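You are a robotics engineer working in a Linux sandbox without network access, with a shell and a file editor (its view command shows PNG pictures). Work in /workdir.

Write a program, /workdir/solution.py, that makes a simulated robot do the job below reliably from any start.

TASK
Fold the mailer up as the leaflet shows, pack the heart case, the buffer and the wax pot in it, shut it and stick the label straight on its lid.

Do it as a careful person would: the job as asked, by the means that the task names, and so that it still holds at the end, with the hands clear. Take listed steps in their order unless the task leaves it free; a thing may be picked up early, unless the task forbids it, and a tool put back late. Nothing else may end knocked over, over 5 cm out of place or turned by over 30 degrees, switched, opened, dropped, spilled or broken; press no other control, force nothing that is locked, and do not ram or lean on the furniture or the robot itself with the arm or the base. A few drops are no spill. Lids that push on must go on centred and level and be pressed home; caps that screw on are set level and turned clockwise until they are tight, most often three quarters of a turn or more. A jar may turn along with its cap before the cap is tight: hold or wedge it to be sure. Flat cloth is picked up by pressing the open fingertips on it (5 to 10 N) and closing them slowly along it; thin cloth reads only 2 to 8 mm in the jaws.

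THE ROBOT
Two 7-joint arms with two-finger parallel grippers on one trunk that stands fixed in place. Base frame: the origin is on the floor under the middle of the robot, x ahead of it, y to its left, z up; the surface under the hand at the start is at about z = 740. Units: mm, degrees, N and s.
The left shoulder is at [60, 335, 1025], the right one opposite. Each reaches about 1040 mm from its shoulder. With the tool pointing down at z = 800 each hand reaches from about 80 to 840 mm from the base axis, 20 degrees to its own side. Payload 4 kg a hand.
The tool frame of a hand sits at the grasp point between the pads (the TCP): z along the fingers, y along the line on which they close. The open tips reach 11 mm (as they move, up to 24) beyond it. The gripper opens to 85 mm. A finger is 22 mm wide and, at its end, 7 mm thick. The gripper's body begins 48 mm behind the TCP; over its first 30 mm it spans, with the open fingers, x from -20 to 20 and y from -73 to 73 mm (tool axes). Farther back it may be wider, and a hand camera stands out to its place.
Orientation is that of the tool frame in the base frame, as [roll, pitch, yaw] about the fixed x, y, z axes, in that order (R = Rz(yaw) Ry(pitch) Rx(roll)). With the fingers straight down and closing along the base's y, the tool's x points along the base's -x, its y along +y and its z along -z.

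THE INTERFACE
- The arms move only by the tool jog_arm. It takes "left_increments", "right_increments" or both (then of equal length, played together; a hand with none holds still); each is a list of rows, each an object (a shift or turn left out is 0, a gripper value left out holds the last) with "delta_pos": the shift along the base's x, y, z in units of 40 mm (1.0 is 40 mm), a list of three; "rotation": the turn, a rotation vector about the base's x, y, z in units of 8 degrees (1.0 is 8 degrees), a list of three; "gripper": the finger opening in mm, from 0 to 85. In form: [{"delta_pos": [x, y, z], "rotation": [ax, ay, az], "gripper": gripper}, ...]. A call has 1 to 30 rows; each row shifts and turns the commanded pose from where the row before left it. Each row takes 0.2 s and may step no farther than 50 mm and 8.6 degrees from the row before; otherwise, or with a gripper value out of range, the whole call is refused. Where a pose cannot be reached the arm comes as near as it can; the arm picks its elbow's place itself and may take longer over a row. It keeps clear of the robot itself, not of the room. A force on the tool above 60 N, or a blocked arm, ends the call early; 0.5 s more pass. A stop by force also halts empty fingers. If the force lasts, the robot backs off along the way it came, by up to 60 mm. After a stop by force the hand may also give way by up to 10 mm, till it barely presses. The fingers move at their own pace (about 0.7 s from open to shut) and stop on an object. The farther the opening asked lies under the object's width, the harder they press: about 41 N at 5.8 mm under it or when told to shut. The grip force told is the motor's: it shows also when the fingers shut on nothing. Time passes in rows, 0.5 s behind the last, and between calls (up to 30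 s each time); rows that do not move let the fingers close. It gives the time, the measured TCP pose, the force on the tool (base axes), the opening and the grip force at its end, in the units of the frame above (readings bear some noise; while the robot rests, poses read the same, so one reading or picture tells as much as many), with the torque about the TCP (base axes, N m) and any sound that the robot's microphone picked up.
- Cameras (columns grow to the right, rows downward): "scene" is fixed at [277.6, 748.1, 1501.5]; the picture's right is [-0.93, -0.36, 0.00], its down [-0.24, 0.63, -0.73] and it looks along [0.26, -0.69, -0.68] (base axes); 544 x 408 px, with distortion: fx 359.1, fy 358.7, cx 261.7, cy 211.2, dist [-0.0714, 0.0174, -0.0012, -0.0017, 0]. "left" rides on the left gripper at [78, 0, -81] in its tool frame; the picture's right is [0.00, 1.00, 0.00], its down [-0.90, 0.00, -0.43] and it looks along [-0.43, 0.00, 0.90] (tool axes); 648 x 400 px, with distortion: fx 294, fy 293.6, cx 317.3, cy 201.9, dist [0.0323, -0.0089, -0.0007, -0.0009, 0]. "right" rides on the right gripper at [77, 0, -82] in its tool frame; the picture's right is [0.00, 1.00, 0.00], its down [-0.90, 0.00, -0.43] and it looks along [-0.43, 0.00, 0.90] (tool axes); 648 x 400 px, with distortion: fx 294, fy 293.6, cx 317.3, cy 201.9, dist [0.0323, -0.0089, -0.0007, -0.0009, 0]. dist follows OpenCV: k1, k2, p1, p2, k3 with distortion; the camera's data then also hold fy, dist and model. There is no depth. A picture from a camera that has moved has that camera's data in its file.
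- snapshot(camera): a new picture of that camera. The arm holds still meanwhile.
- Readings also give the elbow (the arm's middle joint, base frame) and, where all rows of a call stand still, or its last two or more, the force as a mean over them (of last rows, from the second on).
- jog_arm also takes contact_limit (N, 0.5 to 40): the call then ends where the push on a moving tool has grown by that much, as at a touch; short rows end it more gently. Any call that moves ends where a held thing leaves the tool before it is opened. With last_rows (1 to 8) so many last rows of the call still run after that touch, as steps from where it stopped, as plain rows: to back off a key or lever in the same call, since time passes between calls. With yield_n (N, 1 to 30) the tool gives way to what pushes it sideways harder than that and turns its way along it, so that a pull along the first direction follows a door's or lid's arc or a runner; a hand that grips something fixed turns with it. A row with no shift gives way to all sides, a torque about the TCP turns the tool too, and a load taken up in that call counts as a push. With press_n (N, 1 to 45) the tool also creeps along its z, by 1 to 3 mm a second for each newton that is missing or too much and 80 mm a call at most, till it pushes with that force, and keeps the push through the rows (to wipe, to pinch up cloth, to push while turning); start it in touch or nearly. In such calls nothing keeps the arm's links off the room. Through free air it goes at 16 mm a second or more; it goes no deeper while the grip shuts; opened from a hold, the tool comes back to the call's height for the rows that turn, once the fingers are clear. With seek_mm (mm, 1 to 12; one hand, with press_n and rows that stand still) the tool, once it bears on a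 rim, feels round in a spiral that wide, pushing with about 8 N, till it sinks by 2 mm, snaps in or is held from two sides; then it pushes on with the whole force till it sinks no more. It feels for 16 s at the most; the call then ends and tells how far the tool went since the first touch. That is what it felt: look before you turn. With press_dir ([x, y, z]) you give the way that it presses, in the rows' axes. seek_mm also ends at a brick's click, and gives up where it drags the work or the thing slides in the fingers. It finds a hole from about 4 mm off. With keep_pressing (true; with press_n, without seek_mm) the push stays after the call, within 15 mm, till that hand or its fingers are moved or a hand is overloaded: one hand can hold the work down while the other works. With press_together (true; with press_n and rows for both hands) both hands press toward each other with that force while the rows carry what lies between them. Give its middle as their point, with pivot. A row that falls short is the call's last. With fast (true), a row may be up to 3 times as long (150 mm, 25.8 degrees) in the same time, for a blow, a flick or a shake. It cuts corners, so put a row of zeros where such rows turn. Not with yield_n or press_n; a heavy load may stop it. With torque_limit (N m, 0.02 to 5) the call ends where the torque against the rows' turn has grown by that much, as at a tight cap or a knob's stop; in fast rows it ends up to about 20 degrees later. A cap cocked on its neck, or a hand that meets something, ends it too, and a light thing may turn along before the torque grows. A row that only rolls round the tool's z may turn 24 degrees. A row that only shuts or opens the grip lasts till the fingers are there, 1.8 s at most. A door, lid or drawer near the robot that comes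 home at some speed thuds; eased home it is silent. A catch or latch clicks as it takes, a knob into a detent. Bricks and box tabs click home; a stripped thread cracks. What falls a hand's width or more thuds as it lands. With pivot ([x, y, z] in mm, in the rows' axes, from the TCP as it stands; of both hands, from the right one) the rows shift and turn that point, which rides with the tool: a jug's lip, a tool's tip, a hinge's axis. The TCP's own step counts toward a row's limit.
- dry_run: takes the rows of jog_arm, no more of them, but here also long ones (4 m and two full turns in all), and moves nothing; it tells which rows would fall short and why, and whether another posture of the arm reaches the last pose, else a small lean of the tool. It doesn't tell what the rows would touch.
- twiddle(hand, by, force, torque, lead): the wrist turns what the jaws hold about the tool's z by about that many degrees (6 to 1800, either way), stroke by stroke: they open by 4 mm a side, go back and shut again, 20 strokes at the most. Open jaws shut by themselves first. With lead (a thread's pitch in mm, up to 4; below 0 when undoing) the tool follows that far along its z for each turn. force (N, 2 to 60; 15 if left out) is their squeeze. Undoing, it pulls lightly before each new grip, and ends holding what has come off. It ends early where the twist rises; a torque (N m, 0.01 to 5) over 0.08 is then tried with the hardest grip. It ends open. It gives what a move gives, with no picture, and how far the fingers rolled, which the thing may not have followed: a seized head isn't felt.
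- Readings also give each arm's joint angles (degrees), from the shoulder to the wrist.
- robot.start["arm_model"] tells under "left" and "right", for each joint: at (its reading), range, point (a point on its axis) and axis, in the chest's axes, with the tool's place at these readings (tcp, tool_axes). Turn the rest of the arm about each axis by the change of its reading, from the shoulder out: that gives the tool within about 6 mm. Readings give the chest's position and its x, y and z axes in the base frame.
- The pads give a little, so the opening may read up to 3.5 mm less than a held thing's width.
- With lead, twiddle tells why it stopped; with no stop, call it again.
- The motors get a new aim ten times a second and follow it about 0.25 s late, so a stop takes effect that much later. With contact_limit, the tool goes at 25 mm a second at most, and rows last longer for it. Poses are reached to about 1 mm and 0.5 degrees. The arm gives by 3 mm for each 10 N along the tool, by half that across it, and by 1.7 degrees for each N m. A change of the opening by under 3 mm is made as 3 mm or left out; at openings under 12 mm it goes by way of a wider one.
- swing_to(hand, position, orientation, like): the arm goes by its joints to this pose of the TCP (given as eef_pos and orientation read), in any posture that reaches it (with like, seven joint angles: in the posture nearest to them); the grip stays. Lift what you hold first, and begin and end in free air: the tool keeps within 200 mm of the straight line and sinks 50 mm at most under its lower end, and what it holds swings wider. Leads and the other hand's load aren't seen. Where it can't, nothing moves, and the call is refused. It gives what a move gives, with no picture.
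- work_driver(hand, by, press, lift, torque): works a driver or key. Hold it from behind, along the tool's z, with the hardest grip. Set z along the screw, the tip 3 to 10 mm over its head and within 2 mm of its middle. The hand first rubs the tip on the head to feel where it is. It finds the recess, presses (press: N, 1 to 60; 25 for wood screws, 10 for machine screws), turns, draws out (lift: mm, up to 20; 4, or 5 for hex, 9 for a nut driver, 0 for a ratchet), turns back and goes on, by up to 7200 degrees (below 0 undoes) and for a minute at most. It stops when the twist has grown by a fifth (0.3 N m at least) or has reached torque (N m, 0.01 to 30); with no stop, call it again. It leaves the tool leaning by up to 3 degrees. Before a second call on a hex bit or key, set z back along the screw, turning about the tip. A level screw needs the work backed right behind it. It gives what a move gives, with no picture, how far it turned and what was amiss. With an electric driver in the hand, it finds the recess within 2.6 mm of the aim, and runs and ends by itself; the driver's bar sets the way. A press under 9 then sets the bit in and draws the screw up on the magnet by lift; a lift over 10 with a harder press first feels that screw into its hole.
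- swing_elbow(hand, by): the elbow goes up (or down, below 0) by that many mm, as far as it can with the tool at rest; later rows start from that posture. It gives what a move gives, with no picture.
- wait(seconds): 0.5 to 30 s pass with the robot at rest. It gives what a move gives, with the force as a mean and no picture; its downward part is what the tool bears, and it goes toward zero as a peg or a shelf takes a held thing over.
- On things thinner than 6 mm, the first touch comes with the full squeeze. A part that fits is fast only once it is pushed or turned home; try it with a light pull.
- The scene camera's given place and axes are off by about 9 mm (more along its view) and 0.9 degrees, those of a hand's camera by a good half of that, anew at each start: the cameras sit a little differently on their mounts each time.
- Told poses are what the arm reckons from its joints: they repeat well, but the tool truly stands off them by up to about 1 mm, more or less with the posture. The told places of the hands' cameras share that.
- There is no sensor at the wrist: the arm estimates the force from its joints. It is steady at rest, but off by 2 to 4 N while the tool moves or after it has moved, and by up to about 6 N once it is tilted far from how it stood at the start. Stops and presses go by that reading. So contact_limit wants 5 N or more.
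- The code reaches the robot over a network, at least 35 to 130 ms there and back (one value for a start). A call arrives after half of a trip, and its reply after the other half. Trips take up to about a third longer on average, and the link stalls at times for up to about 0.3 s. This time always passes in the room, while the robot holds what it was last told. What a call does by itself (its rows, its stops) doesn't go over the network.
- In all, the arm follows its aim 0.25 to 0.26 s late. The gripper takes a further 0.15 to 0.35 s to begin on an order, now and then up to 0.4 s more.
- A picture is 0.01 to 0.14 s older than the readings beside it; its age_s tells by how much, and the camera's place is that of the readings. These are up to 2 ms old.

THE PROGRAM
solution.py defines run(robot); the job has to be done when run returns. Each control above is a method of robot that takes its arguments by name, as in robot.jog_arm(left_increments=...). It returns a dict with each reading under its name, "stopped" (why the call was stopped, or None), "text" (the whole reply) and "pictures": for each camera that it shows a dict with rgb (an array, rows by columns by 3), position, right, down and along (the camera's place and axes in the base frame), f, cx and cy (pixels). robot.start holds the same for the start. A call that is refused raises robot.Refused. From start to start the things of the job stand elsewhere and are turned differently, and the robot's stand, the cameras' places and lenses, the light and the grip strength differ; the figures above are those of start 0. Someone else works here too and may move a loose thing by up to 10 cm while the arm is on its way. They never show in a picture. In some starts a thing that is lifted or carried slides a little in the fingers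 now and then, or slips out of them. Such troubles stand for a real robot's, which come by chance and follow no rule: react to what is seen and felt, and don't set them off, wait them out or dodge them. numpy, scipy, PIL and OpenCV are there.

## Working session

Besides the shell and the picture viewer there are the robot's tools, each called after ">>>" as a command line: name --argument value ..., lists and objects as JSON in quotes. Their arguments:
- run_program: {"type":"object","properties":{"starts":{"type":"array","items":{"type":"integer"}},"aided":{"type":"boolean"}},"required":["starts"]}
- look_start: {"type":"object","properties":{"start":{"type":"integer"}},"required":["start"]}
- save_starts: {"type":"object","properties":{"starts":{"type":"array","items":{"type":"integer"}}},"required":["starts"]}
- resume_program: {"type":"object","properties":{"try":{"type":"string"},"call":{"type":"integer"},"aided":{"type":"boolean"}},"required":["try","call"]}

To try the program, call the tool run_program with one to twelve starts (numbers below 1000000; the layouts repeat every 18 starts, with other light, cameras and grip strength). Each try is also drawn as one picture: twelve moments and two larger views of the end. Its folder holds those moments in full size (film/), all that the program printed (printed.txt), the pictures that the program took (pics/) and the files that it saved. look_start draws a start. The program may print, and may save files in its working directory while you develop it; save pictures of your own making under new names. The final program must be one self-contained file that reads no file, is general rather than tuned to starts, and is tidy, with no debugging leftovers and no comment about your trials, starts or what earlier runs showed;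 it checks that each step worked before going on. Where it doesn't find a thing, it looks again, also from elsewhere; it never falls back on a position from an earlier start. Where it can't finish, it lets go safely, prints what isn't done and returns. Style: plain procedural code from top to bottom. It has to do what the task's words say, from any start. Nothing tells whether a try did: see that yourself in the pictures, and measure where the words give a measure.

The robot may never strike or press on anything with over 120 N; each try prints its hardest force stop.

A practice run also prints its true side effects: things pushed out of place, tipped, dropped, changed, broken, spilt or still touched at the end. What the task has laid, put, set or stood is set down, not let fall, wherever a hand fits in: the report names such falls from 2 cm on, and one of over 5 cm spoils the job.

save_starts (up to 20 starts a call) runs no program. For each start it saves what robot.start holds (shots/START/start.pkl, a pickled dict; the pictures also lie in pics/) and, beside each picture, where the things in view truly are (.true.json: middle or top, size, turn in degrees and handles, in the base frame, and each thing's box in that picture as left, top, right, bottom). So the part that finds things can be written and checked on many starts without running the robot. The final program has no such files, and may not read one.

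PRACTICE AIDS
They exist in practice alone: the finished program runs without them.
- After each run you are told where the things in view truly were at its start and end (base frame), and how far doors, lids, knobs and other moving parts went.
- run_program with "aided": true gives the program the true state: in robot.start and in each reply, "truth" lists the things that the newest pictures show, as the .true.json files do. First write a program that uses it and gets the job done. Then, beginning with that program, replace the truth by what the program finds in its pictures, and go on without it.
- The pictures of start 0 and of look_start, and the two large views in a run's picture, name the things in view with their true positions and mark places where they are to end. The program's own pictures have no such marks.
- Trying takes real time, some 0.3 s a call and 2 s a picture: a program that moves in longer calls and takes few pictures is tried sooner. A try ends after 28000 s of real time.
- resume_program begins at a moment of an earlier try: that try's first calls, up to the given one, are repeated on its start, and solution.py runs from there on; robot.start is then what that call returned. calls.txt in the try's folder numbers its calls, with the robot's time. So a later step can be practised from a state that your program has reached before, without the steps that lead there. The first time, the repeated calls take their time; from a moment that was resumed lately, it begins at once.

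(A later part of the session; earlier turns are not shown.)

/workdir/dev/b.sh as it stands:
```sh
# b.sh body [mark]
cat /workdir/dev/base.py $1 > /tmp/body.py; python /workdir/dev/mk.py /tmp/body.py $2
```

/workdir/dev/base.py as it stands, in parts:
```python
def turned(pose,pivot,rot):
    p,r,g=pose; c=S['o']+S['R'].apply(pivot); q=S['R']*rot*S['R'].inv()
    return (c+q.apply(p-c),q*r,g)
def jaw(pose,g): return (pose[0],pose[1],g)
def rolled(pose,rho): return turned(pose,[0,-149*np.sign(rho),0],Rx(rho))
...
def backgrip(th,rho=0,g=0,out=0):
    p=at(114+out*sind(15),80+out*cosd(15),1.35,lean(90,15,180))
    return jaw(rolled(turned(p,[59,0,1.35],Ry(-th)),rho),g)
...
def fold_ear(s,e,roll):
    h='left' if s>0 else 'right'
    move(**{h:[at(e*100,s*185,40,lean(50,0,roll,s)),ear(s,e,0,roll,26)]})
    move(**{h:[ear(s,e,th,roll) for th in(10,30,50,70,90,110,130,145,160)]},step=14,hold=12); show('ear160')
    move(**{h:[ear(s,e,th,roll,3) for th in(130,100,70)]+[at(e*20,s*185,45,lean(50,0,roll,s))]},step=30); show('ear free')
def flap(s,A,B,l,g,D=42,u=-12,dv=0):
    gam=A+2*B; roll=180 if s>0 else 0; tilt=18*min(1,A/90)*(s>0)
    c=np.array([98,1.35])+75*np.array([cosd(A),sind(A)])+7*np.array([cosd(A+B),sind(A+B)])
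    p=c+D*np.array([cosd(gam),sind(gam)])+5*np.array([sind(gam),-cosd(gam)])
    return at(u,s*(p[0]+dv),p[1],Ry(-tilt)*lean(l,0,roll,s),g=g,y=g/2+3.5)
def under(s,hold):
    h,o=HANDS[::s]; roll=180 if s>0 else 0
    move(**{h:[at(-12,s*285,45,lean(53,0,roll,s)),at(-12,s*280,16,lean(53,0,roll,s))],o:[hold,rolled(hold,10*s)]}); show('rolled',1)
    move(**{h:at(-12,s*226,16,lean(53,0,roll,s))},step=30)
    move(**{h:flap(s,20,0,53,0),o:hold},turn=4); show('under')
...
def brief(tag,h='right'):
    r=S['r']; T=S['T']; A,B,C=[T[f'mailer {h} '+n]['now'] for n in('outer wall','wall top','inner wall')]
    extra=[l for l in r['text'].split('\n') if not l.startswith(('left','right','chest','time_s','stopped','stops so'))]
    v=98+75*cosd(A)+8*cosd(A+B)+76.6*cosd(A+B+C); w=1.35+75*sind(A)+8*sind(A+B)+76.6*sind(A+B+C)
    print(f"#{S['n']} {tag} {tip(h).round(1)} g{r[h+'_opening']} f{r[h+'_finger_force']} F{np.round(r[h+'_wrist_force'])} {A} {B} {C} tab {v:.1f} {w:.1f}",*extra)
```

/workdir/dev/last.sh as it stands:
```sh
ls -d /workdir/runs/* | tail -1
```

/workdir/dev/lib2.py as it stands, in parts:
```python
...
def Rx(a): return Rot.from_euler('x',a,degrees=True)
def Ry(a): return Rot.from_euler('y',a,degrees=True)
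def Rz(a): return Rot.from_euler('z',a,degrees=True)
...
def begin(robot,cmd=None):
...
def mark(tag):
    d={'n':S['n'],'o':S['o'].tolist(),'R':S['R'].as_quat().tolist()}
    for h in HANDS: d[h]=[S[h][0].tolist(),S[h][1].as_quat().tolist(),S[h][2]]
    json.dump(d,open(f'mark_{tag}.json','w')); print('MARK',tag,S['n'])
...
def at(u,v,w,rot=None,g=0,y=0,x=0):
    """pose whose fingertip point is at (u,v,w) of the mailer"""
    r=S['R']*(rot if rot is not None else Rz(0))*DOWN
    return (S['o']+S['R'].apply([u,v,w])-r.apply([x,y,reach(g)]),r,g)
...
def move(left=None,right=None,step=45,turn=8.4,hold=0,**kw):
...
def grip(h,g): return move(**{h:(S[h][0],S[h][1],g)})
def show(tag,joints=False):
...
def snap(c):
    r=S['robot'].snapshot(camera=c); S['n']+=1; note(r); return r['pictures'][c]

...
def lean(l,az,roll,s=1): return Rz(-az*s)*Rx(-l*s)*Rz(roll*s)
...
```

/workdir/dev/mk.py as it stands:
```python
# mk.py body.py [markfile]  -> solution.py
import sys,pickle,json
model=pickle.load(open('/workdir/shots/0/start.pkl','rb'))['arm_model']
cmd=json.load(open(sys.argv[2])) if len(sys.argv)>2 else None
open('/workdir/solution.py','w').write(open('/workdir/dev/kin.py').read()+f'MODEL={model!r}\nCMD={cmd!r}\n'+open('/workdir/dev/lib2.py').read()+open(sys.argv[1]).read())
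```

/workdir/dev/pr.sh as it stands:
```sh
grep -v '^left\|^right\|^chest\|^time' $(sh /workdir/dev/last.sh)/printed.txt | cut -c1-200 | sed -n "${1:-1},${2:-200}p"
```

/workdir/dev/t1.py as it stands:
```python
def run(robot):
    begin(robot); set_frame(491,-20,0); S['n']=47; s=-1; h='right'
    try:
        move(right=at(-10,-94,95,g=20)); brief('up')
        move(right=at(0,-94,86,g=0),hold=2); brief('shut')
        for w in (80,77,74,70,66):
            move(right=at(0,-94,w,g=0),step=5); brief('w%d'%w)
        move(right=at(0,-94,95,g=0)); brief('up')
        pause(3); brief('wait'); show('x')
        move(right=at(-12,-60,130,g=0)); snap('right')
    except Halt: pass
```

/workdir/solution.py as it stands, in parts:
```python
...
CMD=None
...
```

>>> resume_program --try "039_start0" --call 47 --aided true

```text
start 0: the program ran to its end; ended at 111 s after 11 calls; force stops 0; side effects: pk box back is still touched; pk box left back ear is still touched; pk box right side is still touched; pk box right inner is still touched; picture: runs/040_start0/film.png
truly, at the start (base frame, mm): mailer middle [517.0, -25.0, 741.0], turned -106.0 degrees; heart case middle [440.0, 416.0, 748.0], turned 170.0 degrees; mailer inside top [520.0, -26.0, 743.0], turned -106.0 degrees; buffer middle [646.0, 325.0, 748.0], turned 115.0 degrees; wax pot middle [730.0, 192.0, 748.0], turned 25.0 degrees; label middle [691.0, -386.0, 815.0], turned -65.0 degrees; mailer right outer wall middle [478.0, -155.0, 741.0], turned to -0.0 degrees (shut 90.0, open 0.0); mailer right wall top middle [467.0, -194.0, 741.0], turned to 0.0 degrees (shut 90.0, open 0.0); mailer right back ear middle [573.0, -168.0, 741.0], turned to 0.0 degrees (shut 90.0, open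 0.0); mailer right inner wall middle [455.0, -233.0, 741.0], turned to 0.0 degrees (shut 90.0, open 0.0); mailer right front ear middle [391.0, -114.0, 741.0], turned to -0.0 degrees (shut 90.0, open 0.0); mailer back wall middle [609.0, -52.0, 741.0], turned to -0.0 degrees (shut 90.0, open 0.0); mailer right lid wing middle [667.0, -189.0, 741.0], turned to 0.0 degrees (shut 90.0, open 0.0); mailer left front ear middle [460.0, 119.0, 741.0], turned to -0.0 degrees (shut 90.0, open 0.0); mailer front wall middle [424.0, 2.0, 741.0], turned to -0.0 degrees (shut 90.0, open 0.0); mailer lid middle [700.0, -79.0, 741.0], turned to -0.0 degrees (shut 90.0, open 0.0)
truly, at the end (base frame, mm): mailer middle [484.0, -16.0, 767.0], turned -93.0 degrees; heart case middle [440.0, 416.0, 748.0], turned 170.0 degrees; mailer inside top [488.0, -16.0, 768.0], turned -93.0 degrees; buffer middle [646.0, 325.0, 748.0], turned 115.0 degrees; wax pot middle [730.0, 192.0, 748.0], turned 25.0 degrees; label middle [691.0, -386.0, 815.0], turned -65.0 degrees; mailer right wall top middle [481.0, -97.0, 857.0], turned to 66.1 degrees (shut 90.0, open 0.0); mailer left back ear middle [548.0, 107.0, 782.0], turned to 0.5 degrees (shut 90.0, open 0.0); mailer right inner wall middle [481.0, -99.0, 821.0], turned to 112.2 degrees (shut 90.0, open 0.0); mailer right outer wall middle [480.0, -106.0, 820.0], turned to 90.4 degrees (shut 90.0, open 0.0); mailer right front ear middle [444.0, -101.0, 821.0], turned to 90.7 degrees (shut 90.0, open 0.0); mailer right back ear middle [513.0, -105.0, 817.0], turned to 90.9 degrees (shut 90.0, open 0.0); mailer left lid wing middle [550.0, 116.0, 878.0], turned to 0.2 degrees (shut 90.0, open 0.0); mailer right lid wing middle [539.0, -111.0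, 915.0], turned to 1.3 degrees (shut 90.0, open 0.0); mailer left outer wall middle [490.0, 119.0, 746.0], turned to 2.5 degrees (shut 90.0, open 0.0); mailer back wall middle [543.0, -12.0, 803.0], turned to 90.1 degrees (shut 90.0, open 0.0)
truly, parts that move: mailer right outer wall turns from 90 (shut) to 0 (open) degrees: -0 at the start, -0 to 90.4 on the way, 90.4 at the end; mailer right wall top turns from 90 (shut) to 0 (open) degrees: 0 at the start, 0 to 79.8 on the way, 66.1 at the end; mailer right back ear turns from 90 (shut) to 0 (open) degrees: 0 at the start, 0 to 90.9 on the way, 90.9 at the end; mailer right inner wall turns from 90 (shut) to 0 (open) degrees: 0 at the start, 0 to 112.2 on the way, 112.2 at the end; mailer right front ear turns from 90 (shut) to 0 (open) degrees: -0 at the start, -0 to 90.7 on the way, 90.7 at the end; mailer back wall turns from 90 (shut) to 0 (open) degrees: -0 at the start, -0 to 90.1 on the way, 90.1 at the end; mailer right lid wing turns from 90 (shut) to 0 (open) degrees: 0 at the start, 0 to 1.3 on the way, 1.3 at the end; mailer left front ear turns from 90 (shut) to 0 (open) degrees: -0 at the start, -0 to -0 on the way, -0 at the end
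#48 up [-12.6 -93.8  80.6] g20.5 f0.1 F[-2. -1.  1.] 89.7 77.4 101.9 tab 89.3 1.5
#49 shut [ -3.1 -94.2  70.4] g9.7 f40.3 F[-2. -1.  1.] 90.3 76.6 103.6 tab 90.5 1.6
#50 w80 [ -3.  -94.1  70.2] g9.7 f40.8 F[-4. -4. 13.] 90.3 76.6 103.5 tab 90.4 1.6
#51 w77 [ -3.  -94.   70.2] g9.7 f41.0 F[-5. -5. 18.] 90.3 76.7 103.5 tab 90.5 1.6
#52 w74 [ -3.  -94.1  70.2] g9.7 f40.3 F[-7. -6. 25.] 90.3 76.7 103.5 tab 90.5 1.6
#53 w70 [ -3.  -94.1  70.2] g9.7 f40.5 F[-9. -6. 31.] 90.3 76.7 103.5 tab 90.5 1.6
#54 w66 [ -2.9 -94.   70.2] g9.7 f40.7 F[-10.  -7.  39.] 90.3 76.8 103.4 tab 90.5 1.5
#55 up [ -3.  -92.3  77.7] g9.7 f41.1 F[-1. -0. -4.] 89.9 74.0 106.2 tab 90.6 2.0
#56 wait [ -3.1 -93.1  78.3] g9.7 f41.3 F[-0.  1. -4.] 89.9 73.5 106.6 tab 90.5 2.0
#56 t110 x: L[58.6,80.5,57.9] g3.3 F[2,3,5] R[-3.1,-93.1,78.3] g9.7 F[0,1,-4] gap 152/302
      [490, -21, 746] 0.0 2 bw=90 low=2 rbe=90 rfe=90 riw=107 rlw=1 row=90 rwt=74
```

```bash
cd /workdir; sed -i "s/begin(robot); set_frame(491,-20,0); S\['n'\]=47;/begin(robot,CMD); S['right']=at(-12,-94.5,14,g=20); S['n']=47;/" dev/t1.py; sh dev/b.sh dev/t1.py runs/036_start0/mark_B85.json
```

```text
(no output)
```

>>> resume_program --try "039_start0" --call 47 --aided true

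```text
start 0: the program ran to its end; ended at 111 s after 11 calls; force stops 0; side effects: pk box back is still touched; pk box left back ear is still touched; picture: runs/041_start0/film.png
truly, at the start (base frame, mm): mailer middle [517.0, -25.0, 741.0], turned -106.0 degrees; heart case middle [440.0, 416.0, 748.0], turned 170.0 degrees; mailer inside top [520.0, -26.0, 743.0], turned -106.0 degrees; buffer middle [646.0, 325.0, 748.0], turned 115.0 degrees; wax pot middle [730.0, 192.0, 748.0], turned 25.0 degrees; label middle [691.0, -386.0, 815.0], turned -65.0 degrees; mailer right outer wall middle [478.0, -155.0, 741.0], turned to -0.0 degrees (shut 90.0, open 0.0); mailer right wall top middle [467.0, -194.0, 741.0], turned to 0.0 degrees (shut 90.0, open 0.0); mailer right back ear middle [573.0, -168.0, 741.0], turned to 0.0 degrees (shut 90.0, open 0.0); mailer right inner wall middle [455.0, -233.0, 741.0], turned to 0.0 degrees (shut 90.0, open 0.0); mailer right front ear middle [391.0, -114.0, 741.0], turned to -0.0 degrees (shut 90.0, open 0.0); mailer back wall middle [609.0, -52.0, 741.0], turned to -0.0 degrees (shut 90.0, open 0.0); mailer right lid wing middle [667.0, -189.0, 741.0], turned to 0.0 degrees (shut 90.0, open 0.0); mailer left front ear middle [460.0, 119.0, 741.0], turned to -0.0 degrees (shut 90.0, open 0.0); mailer front wall middle [424.0, 2.0, 741.0], turned to -0.0 degrees (shut 90.0, open 0.0); mailer lid middle [700.0, -79.0, 741.0], turned to -0.0 degrees (shut 90.0, open 0.0)
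truly, at the end (base frame, mm): mailer middle [490.0, -20.0, 742.0], turned -90.0 degrees; heart case middle [440.0, 416.0, 748.0], turned 170.0 degrees; mailer inside top [494.0, -20.0, 743.0], turned -90.0 degrees; buffer middle [646.0, 325.0, 748.0], turned 115.0 degrees; wax pot middle [730.0, 192.0, 748.0], turned 25.0 degrees; label middle [691.0, -386.0, 815.0], turned -65.0 degrees; mailer left back ear middle [549.0, 102.0, 778.0], turned to -0.0 degrees (shut 90.0, open 0.0); mailer left lid wing middle [549.0, 95.0, 874.0], turned to 0.2 degrees (shut 90.0, open 0.0); mailer right wall top middle [491.0, -115.0, 817.0], turned to 88.8 degrees (shut 90.0, open 0.0); mailer left outer wall middle [490.0, 116.0, 742.0], turned to 0.3 degrees (shut 90.0, open 0.0); mailer right lid wing middle [549.0, -135.0, 874.0], turned to 1.3 degrees (shut 90.0, open 0.0); mailer lid middle [549.0, -20.0, 874.0], turned to -0.0 degrees (shut 90.0, open 0.0); mailer back wall middle [549.0, -20.0, 779.0], turned to 90.2 degrees (shut 90.0, open 0.0); mailer left wall top middle [490.0, 157.0, 742.0], turned to 1.1 degrees (shut 90.0, open 0.0); mailer right inner wall middle [491.0, -111.0, 780.0], turned to 90.7 degrees (shut 90.0, open 0.0); mailer tuck flap middle [549.0, -20.0, 965.0], turned to 0.0 degrees (shut 90.0, open 0.0)
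truly, parts that move: mailer right outer wall turns from 90 (shut) to 0 (open) degrees: -0 at the start, -0 to 90.3 on the way, 89.6 at the end; mailer right wall top turns from 90 (shut) to 0 (open) degrees: 0 at the start, 0 to 89.6 on the way, 88.8 at the end; mailer right back ear turns from 90 (shut) to 0 (open) degrees: 0 at the start, 0 to 90 on the way, 89.5 at the end; mailer right inner wall turns from 90 (shut) to 0 (open) degrees: 0 at the start, 0 to 101.9 on the way, 90.7 at the end; mailer right front ear turns from 90 (shut) to 0 (open) degrees: -0 at the start, -0 to 90.4 on the way, 89.5 at the end; mailer back wall turns from 90 (shut) to 0 (open) degrees: -0 at the start, -0 to 90.2 on the way, 90.2 at the end; mailer right lid wing turns from 90 (shut) to 0 (open) degrees: 0 at the start, 0 to 1.3 on the way, 1.3 at the end; mailer left front ear turns from 90 (shut) to 0 (open) degrees: -0 at the start, -0 to -0 on the way, -0 at the end
#48 up [-10.6 -94.2  94.4] g20.5 f0.1 F[-2. -1.  0.] 89.7 77.4 101.9 tab 89.3 1.5
#49 shut [ -0.4 -94.2  85.1] g0.0 f32.5 F[-2. -0.  0.] 89.7 77.4 101.9 tab 89.3 1.5
#50 w80 [ -0.7 -94.1  79.5] g0.0 f32.9 F[-0.  2.  2.] 89.7 77.4 101.9 tab 89.3 1.5
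#51 w77 [ -0.2 -93.6  79. ] g0.0 f33.3 F[-1.  1.  6.] 89.8 78.4 100.9 tab 89.2 1.4
#52 w74 [ -0.3 -93.2  78.6] g0.0 f30.6 F[-2.  0. 12.] 90.2 80.4 99.0 tab 89.3 1.1 heard: click, click
#53 w70 [ -0.2 -92.8  78.3] g0.0 f30.9 F[-4.  0. 18.] 90.3 81.9 97.5 tab 89.3 0.8
#54 w66 [ -0.1 -92.4  77.5] g0.0 f30.4 F[-4. -0. 25.] 90.3 89.6 90.8 tab 90.5 -0.2
#55 up [ -0.2 -94.3  94.5] g0.0 f33.1 F[-0.  0.  2.] 89.6 88.8 90.6 tab 89.2 -0.0
#56 wait [ -0.4 -93.8  94.2] g0.0 f33.2 F[-0.  0.  2.] 89.6 88.8 90.7 tab 89.3 -0.0
#56 t110 x: L[59.0,79.6,57.5] g2.9 F[1,1,5] R[-0.4,-93.8,94.2] g0.0 F[0,0,2] gap 161/309
      [490, -20, 742] 0.0 0 bw=90 rbe=90 rfe=90 riw=91 rlw=1 row=90 rwt=89
```

```bash
cd /workdir; cat >> dev/base.py <<'E'
def roll_over(s):
    h='left' if s>0 else 'right'
    go=lambda P,**k: move(**{h:[flap(s,*a) for a in P]},**k)
    go([(32,1,53,0),(45,2,52,0),(60,4,50,0),(75,6,45,0),(90,8,40,0)],step=20); show('A90',1)
    go([(90,14,36,12),(90,20,32,24),(90,26,29,36),(90,32,26,48),(90,38,23,58),(90,45,20,62)],step=20); show('B45',1); mark('B45'+h)
    roll_down(s)
def roll_down(s):
    h='left' if s>0 else 'right'; R=Ry(-18)*Rz(180) if s>0 else Rz(0)
    go=lambda P,**k: move(**{h:[flap(s,*a) for a in P]},**k)
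    go([(90,51,18,59),(90,56,15,55),(90,62,12,49),(90,68,10,42),(90,74,8,34),(90,80,5,26),(90,85,2,18)],step=20); brief('B85',h)
    move(**{h:at(-12,s*94.5,35,R,g=8)},hold=3); brief('pinch',h)
    move(**{h:at(-12,s*94.5,14,R,g=8)},step=4); brief('drag',h)
    move(**{h:at(-12,s*94.5,27,R,g=8)}); grip(h,20)
    move(**{h:[at(-12,s*94.5,95,R,g=20)]}); brief('up',h)
    move(**{h:at(0,s*94.5,88,R)},hold=2)
    move(**{h:at(0,s*94.5,66+3*(s>0),R)},step=4); brief('press',h)
    move(**{h:at(0,s*94.5,95,R)}); brief('off',h)
def left_side():
    hold=at(0,-94,45)
    move(right=[at(0,-94,95,g=26)],hold=1); move(right=jaw(hold,26)); grip('right',0); brief('hold')
    move(left=backgrip(90,0,0)); grip('left',36); move(left=backgrip(90,0,36,95)); show('L out',1); mark('Lout')
    move(left=[at(40,200,70,lean(70,0,300)),at(-20,195,60,lean(50,0,360))]); show('turned',1)
    fold_ear(1,-1,360); fold_ear(1,1,360); show('ears',1); mark('Lears')
    move(left=[at(0,230,80,lean(53,0,270)),at(-12,285,60,lean(53,0,180))]); show('turned',1)
    under(1,hold); roll_over(1); mark('left')
E
python - <<'E'
s=open('/workdir/dev/base.py').read()
s=s.replace("o:[hold,rolled(hold,10*s)]})","o:[hold,rolled(hold,-10) if s<0 else turned(hold,[0,-99.5,0],Rx(11.5))]})")
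open('/workdir/dev/base.py','w').write(s)
E
cat > dev/t1.py <<'E'
def run(robot):
    begin(robot,CMD)
    try:
        roll_down(-1); mark('right')
        left_side(); snap('scene'); snap('left')
    except Halt: pass
E
sh dev/b.sh dev/t1.py runs/034_start0/mark_B45right.json
```

```text
(no output)
```

>>> resume_program --try "034_start0" --call 32 --aided true

```text
start 0: the program ran to its end; ended at 98 s after 11 calls; force stops 1, the hardest at 60 N; side effects: pk box back is still touched; pk box left back ear is still touched; pk box right inner is still touched; picture: runs/042_start0/film.png
truly, at the start (base frame, mm): mailer middle [517.0, -25.0, 741.0], turned -106.0 degrees; heart case middle [440.0, 416.0, 748.0], turned 170.0 degrees; mailer inside top [520.0, -26.0, 743.0], turned -106.0 degrees; buffer middle [646.0, 325.0, 748.0], turned 115.0 degrees; wax pot middle [730.0, 192.0, 748.0], turned 25.0 degrees; label middle [691.0, -386.0, 815.0], turned -65.0 degrees; mailer right outer wall middle [478.0, -155.0, 741.0], turned to -0.0 degrees (shut 90.0, open 0.0); mailer right wall top middle [467.0, -194.0, 741.0], turned to 0.0 degrees (shut 90.0, open 0.0); mailer right back ear middle [573.0, -168.0, 741.0], turned to 0.0 degrees (shut 90.0, open 0.0); mailer right inner wall middle [455.0, -233.0, 741.0], turned to 0.0 degrees (shut 90.0, open 0.0); mailer right front ear middle [391.0, -114.0, 741.0], turned to -0.0 degrees (shut 90.0, open 0.0); mailer back wall middle [609.0, -52.0, 741.0], turned to -0.0 degrees (shut 90.0, open 0.0); mailer right lid wing middle [667.0, -189.0, 741.0], turned to 0.0 degrees (shut 90.0, open 0.0); mailer left front ear middle [460.0, 119.0, 741.0], turned to -0.0 degrees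 (shut 90.0, open 0.0); mailer front wall middle [424.0, 2.0, 741.0], turned to -0.0 degrees (shut 90.0, open 0.0); mailer lid middle [700.0, -79.0, 741.0], turned to -0.0 degrees (shut 90.0, open 0.0)
truly, at the end (base frame, mm): mailer middle [490.0, -20.0, 741.0], turned -90.0 degrees; heart case middle [440.0, 416.0, 748.0], turned 170.0 degrees; mailer inside top [494.0, -20.0, 743.0], turned -90.0 degrees; buffer middle [646.0, 325.0, 748.0], turned 115.0 degrees; wax pot middle [730.0, 192.0, 748.0], turned 25.0 degrees; label middle [691.0, -386.0, 815.0], turned -65.0 degrees; mailer right inner wall middle [490.0, -117.0, 816.0], turned to 77.5 degrees (shut 90.0, open 0.0); mailer left back ear middle [549.0, 101.0, 778.0], turned to 0.1 degrees (shut 90.0, open 0.0); mailer right wall top middle [490.0, -154.0, 811.0], turned to 38.2 degrees (shut 90.0, open 0.0); mailer left lid wing middle [550.0, 95.0, 874.0], turned to 0.2 degrees (shut 90.0, open 0.0); mailer right front ear middle [454.0, -109.0, 780.0], turned to 102.7 degrees (shut 90.0, open 0.0); mailer right back ear middle [523.0, -116.0, 778.0], turned to 87.4 degrees (shut 90.0, open 0.0); mailer right lid wing middle [550.0, -135.0, 874.0], turned to 1.3 degrees (shut 90.0, open 0.0); mailer right outer wall middle [490.0, -137.0, 775.0], turned to 61.1 degrees (shut 90.0, open 0.0); mailer left outer wall middle [490.0, 116.0, 742.0], turned to 0.2 degrees (shut 90.0, open 0.0); mailer lid middle [550.0, -20.0, 874.0], turned to -0.0 degrees (shut 90.0, open 0.0)
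truly, parts that move: mailer right outer wall turns from 90 (shut) to 0 (open) degrees: -0 at the start, -0 to 90.3 on the way, 61.1 at the end; mailer right wall top turns from 90 (shut) to 0 (open) degrees: 0 at the start, 0 to 77.7 on the way, 38.2 at the end; mailer right back ear turns from 90 (shut) to 0 (open) degrees: 0 at the start, 0 to 90 on the way, 87.4 at the end; mailer right inner wall turns from 90 (shut) to 0 (open) degrees: 0 at the start, 0 to 111 on the way, 77.5 at the end; mailer right front ear turns from 90 (shut) to 0 (open) degrees: -0 at the start, -0 to 103.4 on the way, 102.7 at the end; mailer back wall turns from 90 (shut) to 0 (open) degrees: -0 at the start, -0 to 90 on the way, 89.8 at the end; mailer right lid wing turns from 90 (shut) to 0 (open) degrees: 0 at the start, 0 to 1.3 on the way, 1.3 at the end; mailer left front ear turns from 90 (shut) to 0 (open) degrees: -0 at the start, -0 to -0 on the way, -0 at the end
#33 B85 [-12.8 -90.2  35.9] g18.5 f0.8 F[-1.  3.  4.] 89.3 77.7 92.1 tab 76.6 2.9
#34 pinch [-11.9 -94.9  36.1] g9.2 f14.5 F[-0. -1.  6.] 90.0 69.0 111.0 tab 90.5 2.6
#35 drag [ -9.9 -95.   24.2] g9.2 f16.3 F[-4. -1. 23.] 90.1 71.5 108.6 tab 90.5 2.3
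#38 up [-12.4 -94.2  94.3] g19.6 f0.0 F[-1.  2.  1.] 89.9 70.6 108.6 tab 89.4 2.4
#40 press [  0.4 -93.7  79.3] g0.0 f33.2 F[-6. -4. 31.] 90.3 69.2 109.8 tab 89.2 2.6
#41 off [ -0.1 -94.5  94. ] g0.0 f32.7 F[-1.  1. -1.] 50.9 39.4 64.8 tab 75.8 99.8
MARK right 41
STOP stopped in row 2 (right hand): the force on the tool passed its limit at 60 N (the readings are from after the stop); the commanded pose is now the me
#43 t98 stopped: L[59.4,79.0,57.4] g3.3 F[2,2,0] R[0.5,-78.5,78.8] g17.6 F[-1,4,7] gap 138/295
      [490, -20, 741] 0.0 0 rbe=87 rfe=103 riw=78 rlw=1 row=61 rwt=38
```

```bash
cd /workdir; sh dev/pr.sh 1 26
```

```text
#33 B85 [-12.8 -90.2  35.9] g18.5 f0.8 F[-1.  3.  4.] 89.3 77.7 92.1 tab 76.6 2.9
#34 pinch [-11.9 -94.9  36.1] g9.2 f14.5 F[-0. -1.  6.] 90.0 69.0 111.0 tab 90.5 2.6
#35 drag [ -9.9 -95.   24.2] g9.2 f16.3 F[-4. -1. 23.] 90.1 71.5 108.6 tab 90.5 2.3
#38 up [-12.4 -94.2  94.3] g19.6 f0.0 F[-1.  2.  1.] 89.9 70.6 108.6 tab 89.4 2.4
#40 press [  0.4 -93.7  79.3] g0.0 f33.2 F[-6. -4. 31.] 90.3 69.2 109.8 tab 89.2 2.6
#41 off [ -0.1 -94.5  94. ] g0.0 f32.7 F[-1.  1. -1.] 50.9 39.4 64.8 tab 75.8 99.8
MARK right 41
STOP stopped in row 2 (right hand): the force on the tool passed its limit at 60 N (the readings are from after the stop); the commanded pose is now the me
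#43 t98 stopped: L[59.4,79.0,57.4] g3.3 F[2,2,0] R[0.5,-78.5,78.8] g17.6 F[-1,4,7] gap 138/295
      [490, -20, 741] 0.0 0 rbe=87 rfe=103 riw=78 rlw=1 row=61 rwt=38
```

```bash
cd /workdir; cat > dev/t1.py <<'E'
def run(robot):
    begin(robot,CMD); s=-1; h='right'; R=Rz(0)
    go=lambda P,**k: move(**{h:[flap(s,*a) for a in P]},**k)
    try:
        go([(90,51,18,59),(90,56,15,55),(90,62,12,49),(90,68,10,42),(90,74,8,34),(90,80,5,26),(90,85,2,18)],step=20); brief('B85',h); mark('B85')
        move(**{h:at(-12,s*94.5,35,R,g=6)},hold=3); brief('pinch',h)
        for w in (22,18,14,10,5,0,-5,-10,-14):
            move(**{h:at(-12,s*94.5,w,R,g=6)},step=4); brief('drag%d'%w,h)
    except Halt: pass
E
sh dev/b.sh dev/t1.py runs/034_start0/mark_B45right.json
```

```text
(no output)
```

>>> resume_program --try "034_start0" --call 32 --aided true

```text
start 0: the program ran to its end; ended at 97 s after 11 calls; force stops 0; side effects: pk box back is still touched; pk box left back ear is still touched; pk box right side is still touched; pk box right roll is still touched; pk box right inner is still touched; picture: runs/043_start0/film.png
truly, at the start (base frame, mm): mailer middle [517.0, -25.0, 741.0], turned -106.0 degrees; heart case middle [440.0, 416.0, 748.0], turned 170.0 degrees; mailer inside top [520.0, -26.0, 743.0], turned -106.0 degrees; buffer middle [646.0, 325.0, 748.0], turned 115.0 degrees; wax pot middle [730.0, 192.0, 748.0], turned 25.0 degrees; label middle [691.0, -386.0, 815.0], turned -65.0 degrees; mailer right outer wall middle [478.0, -155.0, 741.0], turned to -0.0 degrees (shut 90.0, open 0.0); mailer right wall top middle [467.0, -194.0, 741.0], turned to 0.0 degrees (shut 90.0, open 0.0); mailer right back ear middle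 [573.0, -168.0, 741.0], turned to 0.0 degrees (shut 90.0, open 0.0); mailer right inner wall middle [455.0, -233.0, 741.0], turned to 0.0 degrees (shut 90.0, open 0.0); mailer right front ear middle [391.0, -114.0, 741.0], turned to -0.0 degrees (shut 90.0, open 0.0); mailer back wall middle [609.0, -52.0, 741.0], turned to -0.0 degrees (shut 90.0, open 0.0); mailer right lid wing middle [667.0, -189.0, 741.0], turned to 0.0 degrees (shut 90.0, open 0.0); mailer left front ear middle [460.0, 119.0, 741.0], turned to -0.0 degrees (shut 90.0, open 0.0); mailer front wall middle [424.0, 2.0, 741.0], turned to -0.0 degrees (shut 90.0, open 0.0); mailer lid middle [700.0, -79.0, 741.0], turned to -0.0 degrees (shut 90.0, open 0.0)
truly, at the end (base frame, mm): mailer middle [490.0, -19.0, 741.0], turned -90.0 degrees; heart case middle [440.0, 416.0, 748.0], turned 170.0 degrees; mailer inside top [494.0, -19.0, 743.0], turned -90.0 degrees; buffer middle [646.0, 325.0, 748.0], turned 115.0 degrees; wax pot middle [730.0, 192.0, 748.0], turned 25.0 degrees; label middle [691.0, -386.0, 815.0], turned -65.0 degrees; mailer right outer wall middle [491.0, -118.0, 779.0], turned to 90.1 degrees (shut 90.0, open 0.0); mailer right inner wall middle [491.0, -111.0, 780.0], turned to 94.9 degrees (shut 90.0, open 0.0); mailer right front ear middle [457.0, -115.0, 779.0], turned to 89.6 degrees (shut 90.0, open 0.0); mailer left back ear middle [549.0, 102.0, 778.0], turned to 0.1 degrees (shut 90.0, open 0.0); mailer right back ear middle [523.0, -114.0, 778.0], turned to 89.6 degrees (shut 90.0, open 0.0); mailer right wall top middle [491.0, -114.0, 817.0], turned to 85.5 degrees (shut 90.0, open 0.0); mailer left lid wing middle [549.0, 96.0, 874.0], turned to 0.2 degrees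 (shut 90.0, open 0.0); mailer left outer wall middle [490.0, 117.0, 742.0], turned to 0.3 degrees (shut 90.0, open 0.0); mailer back wall middle [549.0, -19.0, 779.0], turned to 90.0 degrees (shut 90.0, open 0.0); mailer front wall middle [430.0, -20.0, 779.0], turned to 87.5 degrees (shut 90.0, open 0.0)
truly, parts that move: mailer right outer wall turns from 90 (shut) to 0 (open) degrees: -0 at the start, -0 to 90.3 on the way, 90.1 at the end; mailer right wall top turns from 90 (shut) to 0 (open) degrees: 0 at the start, 0 to 85.5 on the way, 85.5 at the end; mailer right back ear turns from 90 (shut) to 0 (open) degrees: 0 at the start, 0 to 89.8 on the way, 89.6 at the end; mailer right inner wall turns from 90 (shut) to 0 (open) degrees: 0 at the start, 0 to 110.6 on the way, 94.9 at the end; mailer right front ear turns from 90 (shut) to 0 (open) degrees: -0 at the start, -0 to 89.9 on the way, 89.6 at the end; mailer back wall turns from 90 (shut) to 0 (open) degrees: -0 at the start, -0 to 90 on the way, 90 at the end; mailer right lid wing turns from 90 (shut) to 0 (open) degrees: 0 at the start, 0 to 1.3 on the way, 1.3 at the end; mailer left front ear turns from 90 (shut) to 0 (open) degrees: -0 at the start, -0 to -0 on the way, -0 at the end
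#33 B85 [-12.8 -90.2  35.9] g18.5 f0.8 F[-1.  3.  4.] 89.3 77.7 92.1 tab 76.6 2.9
MARK B85 33
#34 pinch [-12.  -94.5  36.1] g9.2 f26.5 F[-2.  1.  6.] 90.0 69.4 110.6 tab 90.5 2.6
#35 drag22 [-11.9 -94.3  36. ] g9.2 f27.1 F[-7. -4. 33.] 90.1 69.9 110.1 tab 90.5 2.5
#36 drag18 [-11.5 -94.3  34.6] g9.2 f27.4 F[-9. -4. 37.] 90.3 72.6 107.5 tab 90.5 2.1
#37 drag14 [-10.3 -94.3  21. ] g9.7 f15.4 F[-1. -1. 17.] 90.0 79.7 100.6 tab 90.5 1.2
#38 drag10 [-10.3 -94.4  19.9] g9.7 f16.4 F[-1. -2. 22.] 90.1 79.8 100.4 tab 90.4 1.2 heard: click, click
#39 drag5 [ -9.7 -94.2  15.6] g9.7 f17.3 F[-2. -1. 24.] 90.2 79.9 100.4 tab 90.5 1.1
#40 drag0 [ -9.3 -94.4  11.1] g9.2 f19.4 F[-1. -1. 25.] 90.0 80.0 100.3 tab 90.5 1.1
#41 drag-5 [ -9.1 -94.2   7.8] g9.2 f21.5 F[-2. -2. 28.] 90.0 80.0 100.3 tab 90.5 1.1
#42 drag-10 [ -8.9 -94.4   6.2] g9.2 f18.5 F[-5. -2. 35.] 90.1 80.5 99.8 tab 90.5 1.1
#43 drag-14 [ -9.  -94.3   5.5] g9.2 f19.3 F[-7. -4. 43.] 90.1 85.4 94.9 tab 90.4 0.4
```

```bash
cd /workdir; cat >> dev/base.py <<'E'
def roll_down(s):
    h='left' if s>0 else 'right'
    go=lambda P,**k: move(**{h:[flap(s,*a) for a in P]},**k)
    go([(90,51,18,59),(90,56,15,55),(90,62,12,49),(90,68,10,42),(90,74,8,34),(90,80,5,26),(90,85,2,18)],step=20); brief('B85',h); mark('B85'+h)
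    seat(s)
def seat(s):
    h='left' if s>0 else 'right'; R=Ry(-18)*Rz(180) if s>0 else Rz(0); w0=15.5 if s>0 else 5.5
    move(**{h:at(-12,s*94.5,35,R,g=6)},hold=3); brief('pinch',h)
    move(**{h:at(-12,s*94.5,w0-15,R,g=6)},step=5); brief('drag',h)
    grip(h,13); brief('pressed',h)
    move(**{h:at(-12,s*94.5,40,R,g=13)},step=20); brief('up',h)
def left_side():
    hold=at(-12,-94.5,40)
    grip('right',0); brief('hold')
    move(left=backgrip(90,0,0)); grip('left',36); move(left=backgrip(90,0,36,95)); show('L out',1); mark('Lout')
    move(left=[at(40,200,70,lean(70,0,300)),at(-20,195,60,lean(50,0,360))]); show('turned',1)
    fold_ear(1,-1,360); fold_ear(1,1,360); show('ears',1); mark('Lears')
    move(left=[at(0,230,80,lean(53,0,270)),at(-12,285,60,lean(53,0,180))]); show('turned',1)
    under(1,hold); roll_over(1); mark('left')
E
cat > dev/t1.py <<'E'
def run(robot):
    begin(robot,CMD)
    try:
        seat(-1); mark('right')
        left_side(); snap('scene'); snap('left')
    except Halt: pass
E
sh dev/b.sh dev/t1.py runs/043_start0/mark_B85.json
```

```text
(no output)
```

>>> resume_program --try "043_start0" --call 33 --aided true

```text
start 0: the program ran to its end; ended at 100 s after 9 calls; force stops 0; side effects: pk box right side is still touched; pk box right inner is still touched; picture: runs/044_start0/film.png
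truly, at the start (base frame, mm): mailer middle [517.0, -25.0, 741.0], turned -106.0 degrees; heart case middle [440.0, 416.0, 748.0], turned 170.0 degrees; mailer inside top [520.0, -26.0, 743.0], turned -106.0 degrees; buffer middle [646.0, 325.0, 748.0], turned 115.0 degrees; wax pot middle [730.0, 192.0, 748.0], turned 25.0 degrees; label middle [691.0, -386.0, 815.0], turned -65.0 degrees; mailer right outer wall middle [478.0, -155.0, 741.0], turned to -0.0 degrees (shut 90.0, open 0.0); mailer right wall top middle [467.0, -194.0, 741.0], turned to 0.0 degrees (shut 90.0, open 0.0); mailer right back ear middle [573.0, -168.0, 741.0], turned to 0.0 degrees (shut 90.0, open 0.0); mailer right inner wall middle [455.0, -233.0, 741.0], turned to 0.0 degrees (shut 90.0, open 0.0); mailer right front ear middle [391.0, -114.0, 741.0], turned to -0.0 degrees (shut 90.0, open 0.0); mailer back wall middle [609.0, -52.0, 741.0], turned to -0.0 degrees (shut 90.0, open 0.0); mailer right lid wing middle [667.0, -189.0, 741.0], turned to 0.0 degrees (shut 90.0, open 0.0); mailer left front ear middle [460.0, 119.0, 741.0], turned to -0.0 degrees (shut 90.0, open 0.0); mailer front wall middle [424.0, 2.0, 741.0], turned to -0.0 degrees (shut 90.0, open 0.0); mailer lid middle [700.0, -79.0, 741.0], turned to -0.0 degrees (shut 90.0, open 0.0)
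truly, at the end (base frame, mm): mailer middle [491.0, -19.0, 742.0], turned -90.0 degrees; heart case middle [440.0, 416.0, 748.0], turned 170.0 degrees; mailer inside top [495.0, -19.0, 743.0], turned -90.0 degrees; buffer middle [646.0, 325.0, 748.0], turned 115.0 degrees; wax pot middle [730.0, 192.0, 748.0], turned 25.0 degrees; label middle [691.0, -386.0, 815.0], turned -65.0 degrees; mailer right wall top middle [491.0, -114.0, 817.0], turned to 85.2 degrees (shut 90.0, open 0.0); mailer right inner wall middle [491.0, -111.0, 780.0], turned to 95.2 degrees (shut 90.0, open 0.0); mailer right outer wall middle [491.0, -118.0, 779.0], turned to 90.0 degrees (shut 90.0, open 0.0); mailer right front ear middle [457.0, -115.0, 779.0], turned to 89.6 degrees (shut 90.0, open 0.0); mailer right back ear middle [523.0, -115.0, 778.0], turned to 89.6 degrees (shut 90.0, open 0.0); mailer left inner wall middle [491.0, 198.0, 743.0], turned to 0.4 degrees (shut 90.0, open 0.0); mailer left wall top middle [491.0, 157.0, 742.0], turned to 1.1 degrees (shut 90.0, open 0.0); mailer right lid wing middle [549.0, -135.0, 874.0], turned to 1.3 degrees (shut 90.0, open 0.0); mailer left back ear middle [550.0, 102.0, 778.0], turned to 0.0 degrees (shut 90.0, open 0.0); mailer front wall middle [431.0, -19.0, 779.0], turned to 88.0 degrees (shut 90.0, open 0.0)
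truly, parts that move: mailer right outer wall turns from 90 (shut) to 0 (open) degrees: -0 at the start, -0 to 90 on the way, 90 at the end; mailer right wall top turns from 90 (shut) to 0 (open) degrees: 0 at the start, 0 to 85.4 on the way, 85.2 at the end; mailer right back ear turns from 90 (shut) to 0 (open) degrees: 0 at the start, 0 to 89.6 on the way, 89.6 at the end; mailer right inner wall turns from 90 (shut) to 0 (open) degrees: 0 at the start, 0 to 110.6 on the way, 95.2 at the end; mailer right front ear turns from 90 (shut) to 0 (open) degrees: -0 at the start, -0 to 89.6 on the way, 89.6 at the end; mailer back wall turns from 90 (shut) to 0 (open) degrees: -0 at the start, -0 to 90.2 on the way, 90.1 at the end; mailer right lid wing turns from 90 (shut) to 0 (open) degrees: 0 at the start, 0 to 1.3 on the way, 1.3 at the end; mailer left front ear turns from 90 (shut) to 0 (open) degrees: -0 at the start, -0 to -0 on the way, -0 at the end
#34 pinch [-12.1 -94.6  35.9] g9.2 f26.4 F[-2.  1.  6.] 90.0 69.4 110.6 tab 90.5 2.6
#35 drag [ -9.4 -94.4   5.5] g9.2 f17.7 F[-3. -3. 30.] 90.0 85.3 95.0 tab 90.4 0.4 heard: click, click
#36 pressed [ -8.9 -95.1   6.2] g13.6 f0.0 F[0. 1. 2.] 89.7 85.4 94.0 tab 89.2 0.4
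#37 up [-12.2 -94.6  39.2] g13.6 f0.0 F[1. 0. 0.] 89.6 85.4 94.0 tab 89.2 0.5
MARK right 37
#38 hold [-12.5 -94.8  39.1] g9.7 f41.1 F[-0.  0.  1.] 90.0 85.2 95.2 tab 90.6 0.4
#41 t96 L out: L[58.9,173.3,81.2] g36.1 F[3,3,-5] R[-12.5,-94.6,39.2] g9.7 F[0,0,1] gap 209/339
      [-52, 96, -74, 89, 12, 49, 98][311, 666, 988] [-6, 55, -58, 99, 54, 59, 107][398, -373, 1272]
      [491, -19, 742] 0.0 0 lwt=1 rbe=90 rfe=90 riw=95 rlw=1 row=90 rwt=85
MARK Lout 41
#42 t100 FELL SHORT left: L[42.8,193.9,73.1] g0.0 F[3,2,-4] ROT35 R[-12.5,-94.5,39.1] g9.7 F[0,1,1] gap 232/358
      [-47, 126, -122, 91, 68, 81, 176][281, 593, 781] [-6, 55, -58, 99, 54, 59, 107][398, -373, 1272]
      [491, -19, 742] 0.0 0 fw=88 lwt=1 rbe=90 rfe=90 riw=95 rlw=1 row=90 rwt=85
time_s: 100.0
left_eef_pos: [533.3, 196.5, 821.1]
left_orientation: [-111.9, 26.1, 168.6]
left_wrist_force: [3.1, 2.3, -4.2]
left_wrist_torque: [-0.46, 0.15, -0.73]
left_opening: 0.0
left_finger_force: 33.0
left_joint angles: [-47.4, 126.1, -122.4, 91.0, 67.8, 80.7, 175.5]
left_elbow: [281.0, 593.1, 781.2]
left hand out of reach, approached as far as the arm can: row 15 (row 15: joint 2, 7 at its end (1 is at the shoulder); short by 2.0 mm and 7.0 degrees)
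right_eef_pos: [477.4, -114.5, 803.4]
right_orientation: [-179.9, 0.2, 179.8]
right_wrist_force: [-0.3, 0.8, 0.7]
right_wrist_torque: [-0.13, -0.02, -0.02]
right_opening: 9.7
right_finger_force: 41.3
right_joint angles: [-5.9, 54.7, -57.8, 99.0, 54.2, 58.8, 107.4]
right_elbow: [398.0, -373.1, 1271.9]
left joints allow a turn about the tool's z of: [0.0, -360.0]
chest position: [0.1, 0.2, 1024.8]
chest axes: [[1.0, 0.0, 0.0], [0.0, 1.0, 0.0], [0.0, 0.0, 1.0]]
```

```bash
cd /workdir; sh dev/pr.sh 1 26
```

```text
#34 pinch [-12.1 -94.6  35.9] g9.2 f26.4 F[-2.  1.  6.] 90.0 69.4 110.6 tab 90.5 2.6
#35 drag [ -9.4 -94.4   5.5] g9.2 f17.7 F[-3. -3. 30.] 90.0 85.3 95.0 tab 90.4 0.4 heard: click, click
#36 pressed [ -8.9 -95.1   6.2] g13.6 f0.0 F[0. 1. 2.] 89.7 85.4 94.0 tab 89.2 0.4
#37 up [-12.2 -94.6  39.2] g13.6 f0.0 F[1. 0. 0.] 89.6 85.4 94.0 tab 89.2 0.5
MARK right 37
#38 hold [-12.5 -94.8  39.1] g9.7 f41.1 F[-0.  0.  1.] 90.0 85.2 95.2 tab 90.6 0.4
#41 t96 L out: L[58.9,173.3,81.2] g36.1 F[3,3,-5] R[-12.5,-94.6,39.2] g9.7 F[0,0,1] gap 209/339
      [-52, 96, -74, 89, 12, 49, 98][311, 666, 988] [-6, 55, -58, 99, 54, 59, 107][398, -373, 1272]
      [491, -19, 742] 0.0 0 lwt=1 rbe=90 rfe=90 riw=95 rlw=1 row=90 rwt=85
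MARK Lout 41
#42 t100 FELL SHORT left: L[42.8,193.9,73.1] g0.0 F[3,2,-4] ROT35 R[-12.5,-94.5,39.1] g9.7 F[0,1,1] gap 232/358
      [-47, 126, -122, 91, 68, 81, 176][281, 593, 781] [-6, 55, -58, 99, 54, 59, 107][398, -373, 1272]
      [491, -19, 742] 0.0 0 fw=88 lwt=1 rbe=90 rfe=90 riw=95 rlw=1 row=90 rwt=85
```

```bash
cd /workdir; cat >> dev/base.py <<'E'
def left_side():
    grip('right',0); brief('hold')
    move(left=backgrip(90,0,0)); grip('left',36); move(left=backgrip(90,0,36,95)); show('L out',1); mark('Lout')
    left_rest()
def left_rest():
    hold=at(-12,-94.5,40)
    move(left=[at(30,210,100,lean(65,0,180)),at(-20,210,90,lean(50,0,270)),at(-60,195,60,lean(50,0,360))]); show('turned',1)
    fold_ear(1,-1,360); show('ear',1); fold_ear(1,1,360); show('ears',1); mark('Lears')
    move(left=[at(0,230,90,lean(53,0,270)),at(-12,285,60,lean(53,0,180))]); show('turned',1)
    under(1,hold); roll_over(1); mark('left')
E
cat > dev/t1.py <<'E'
def run(robot):
    begin(robot,CMD)
    try:
        left_rest(); snap('scene'); snap('left')
    except Halt: pass
E
sh dev/b.sh dev/t1.py runs/044_start0/mark_Lout.json
```

```text
(no output)
```

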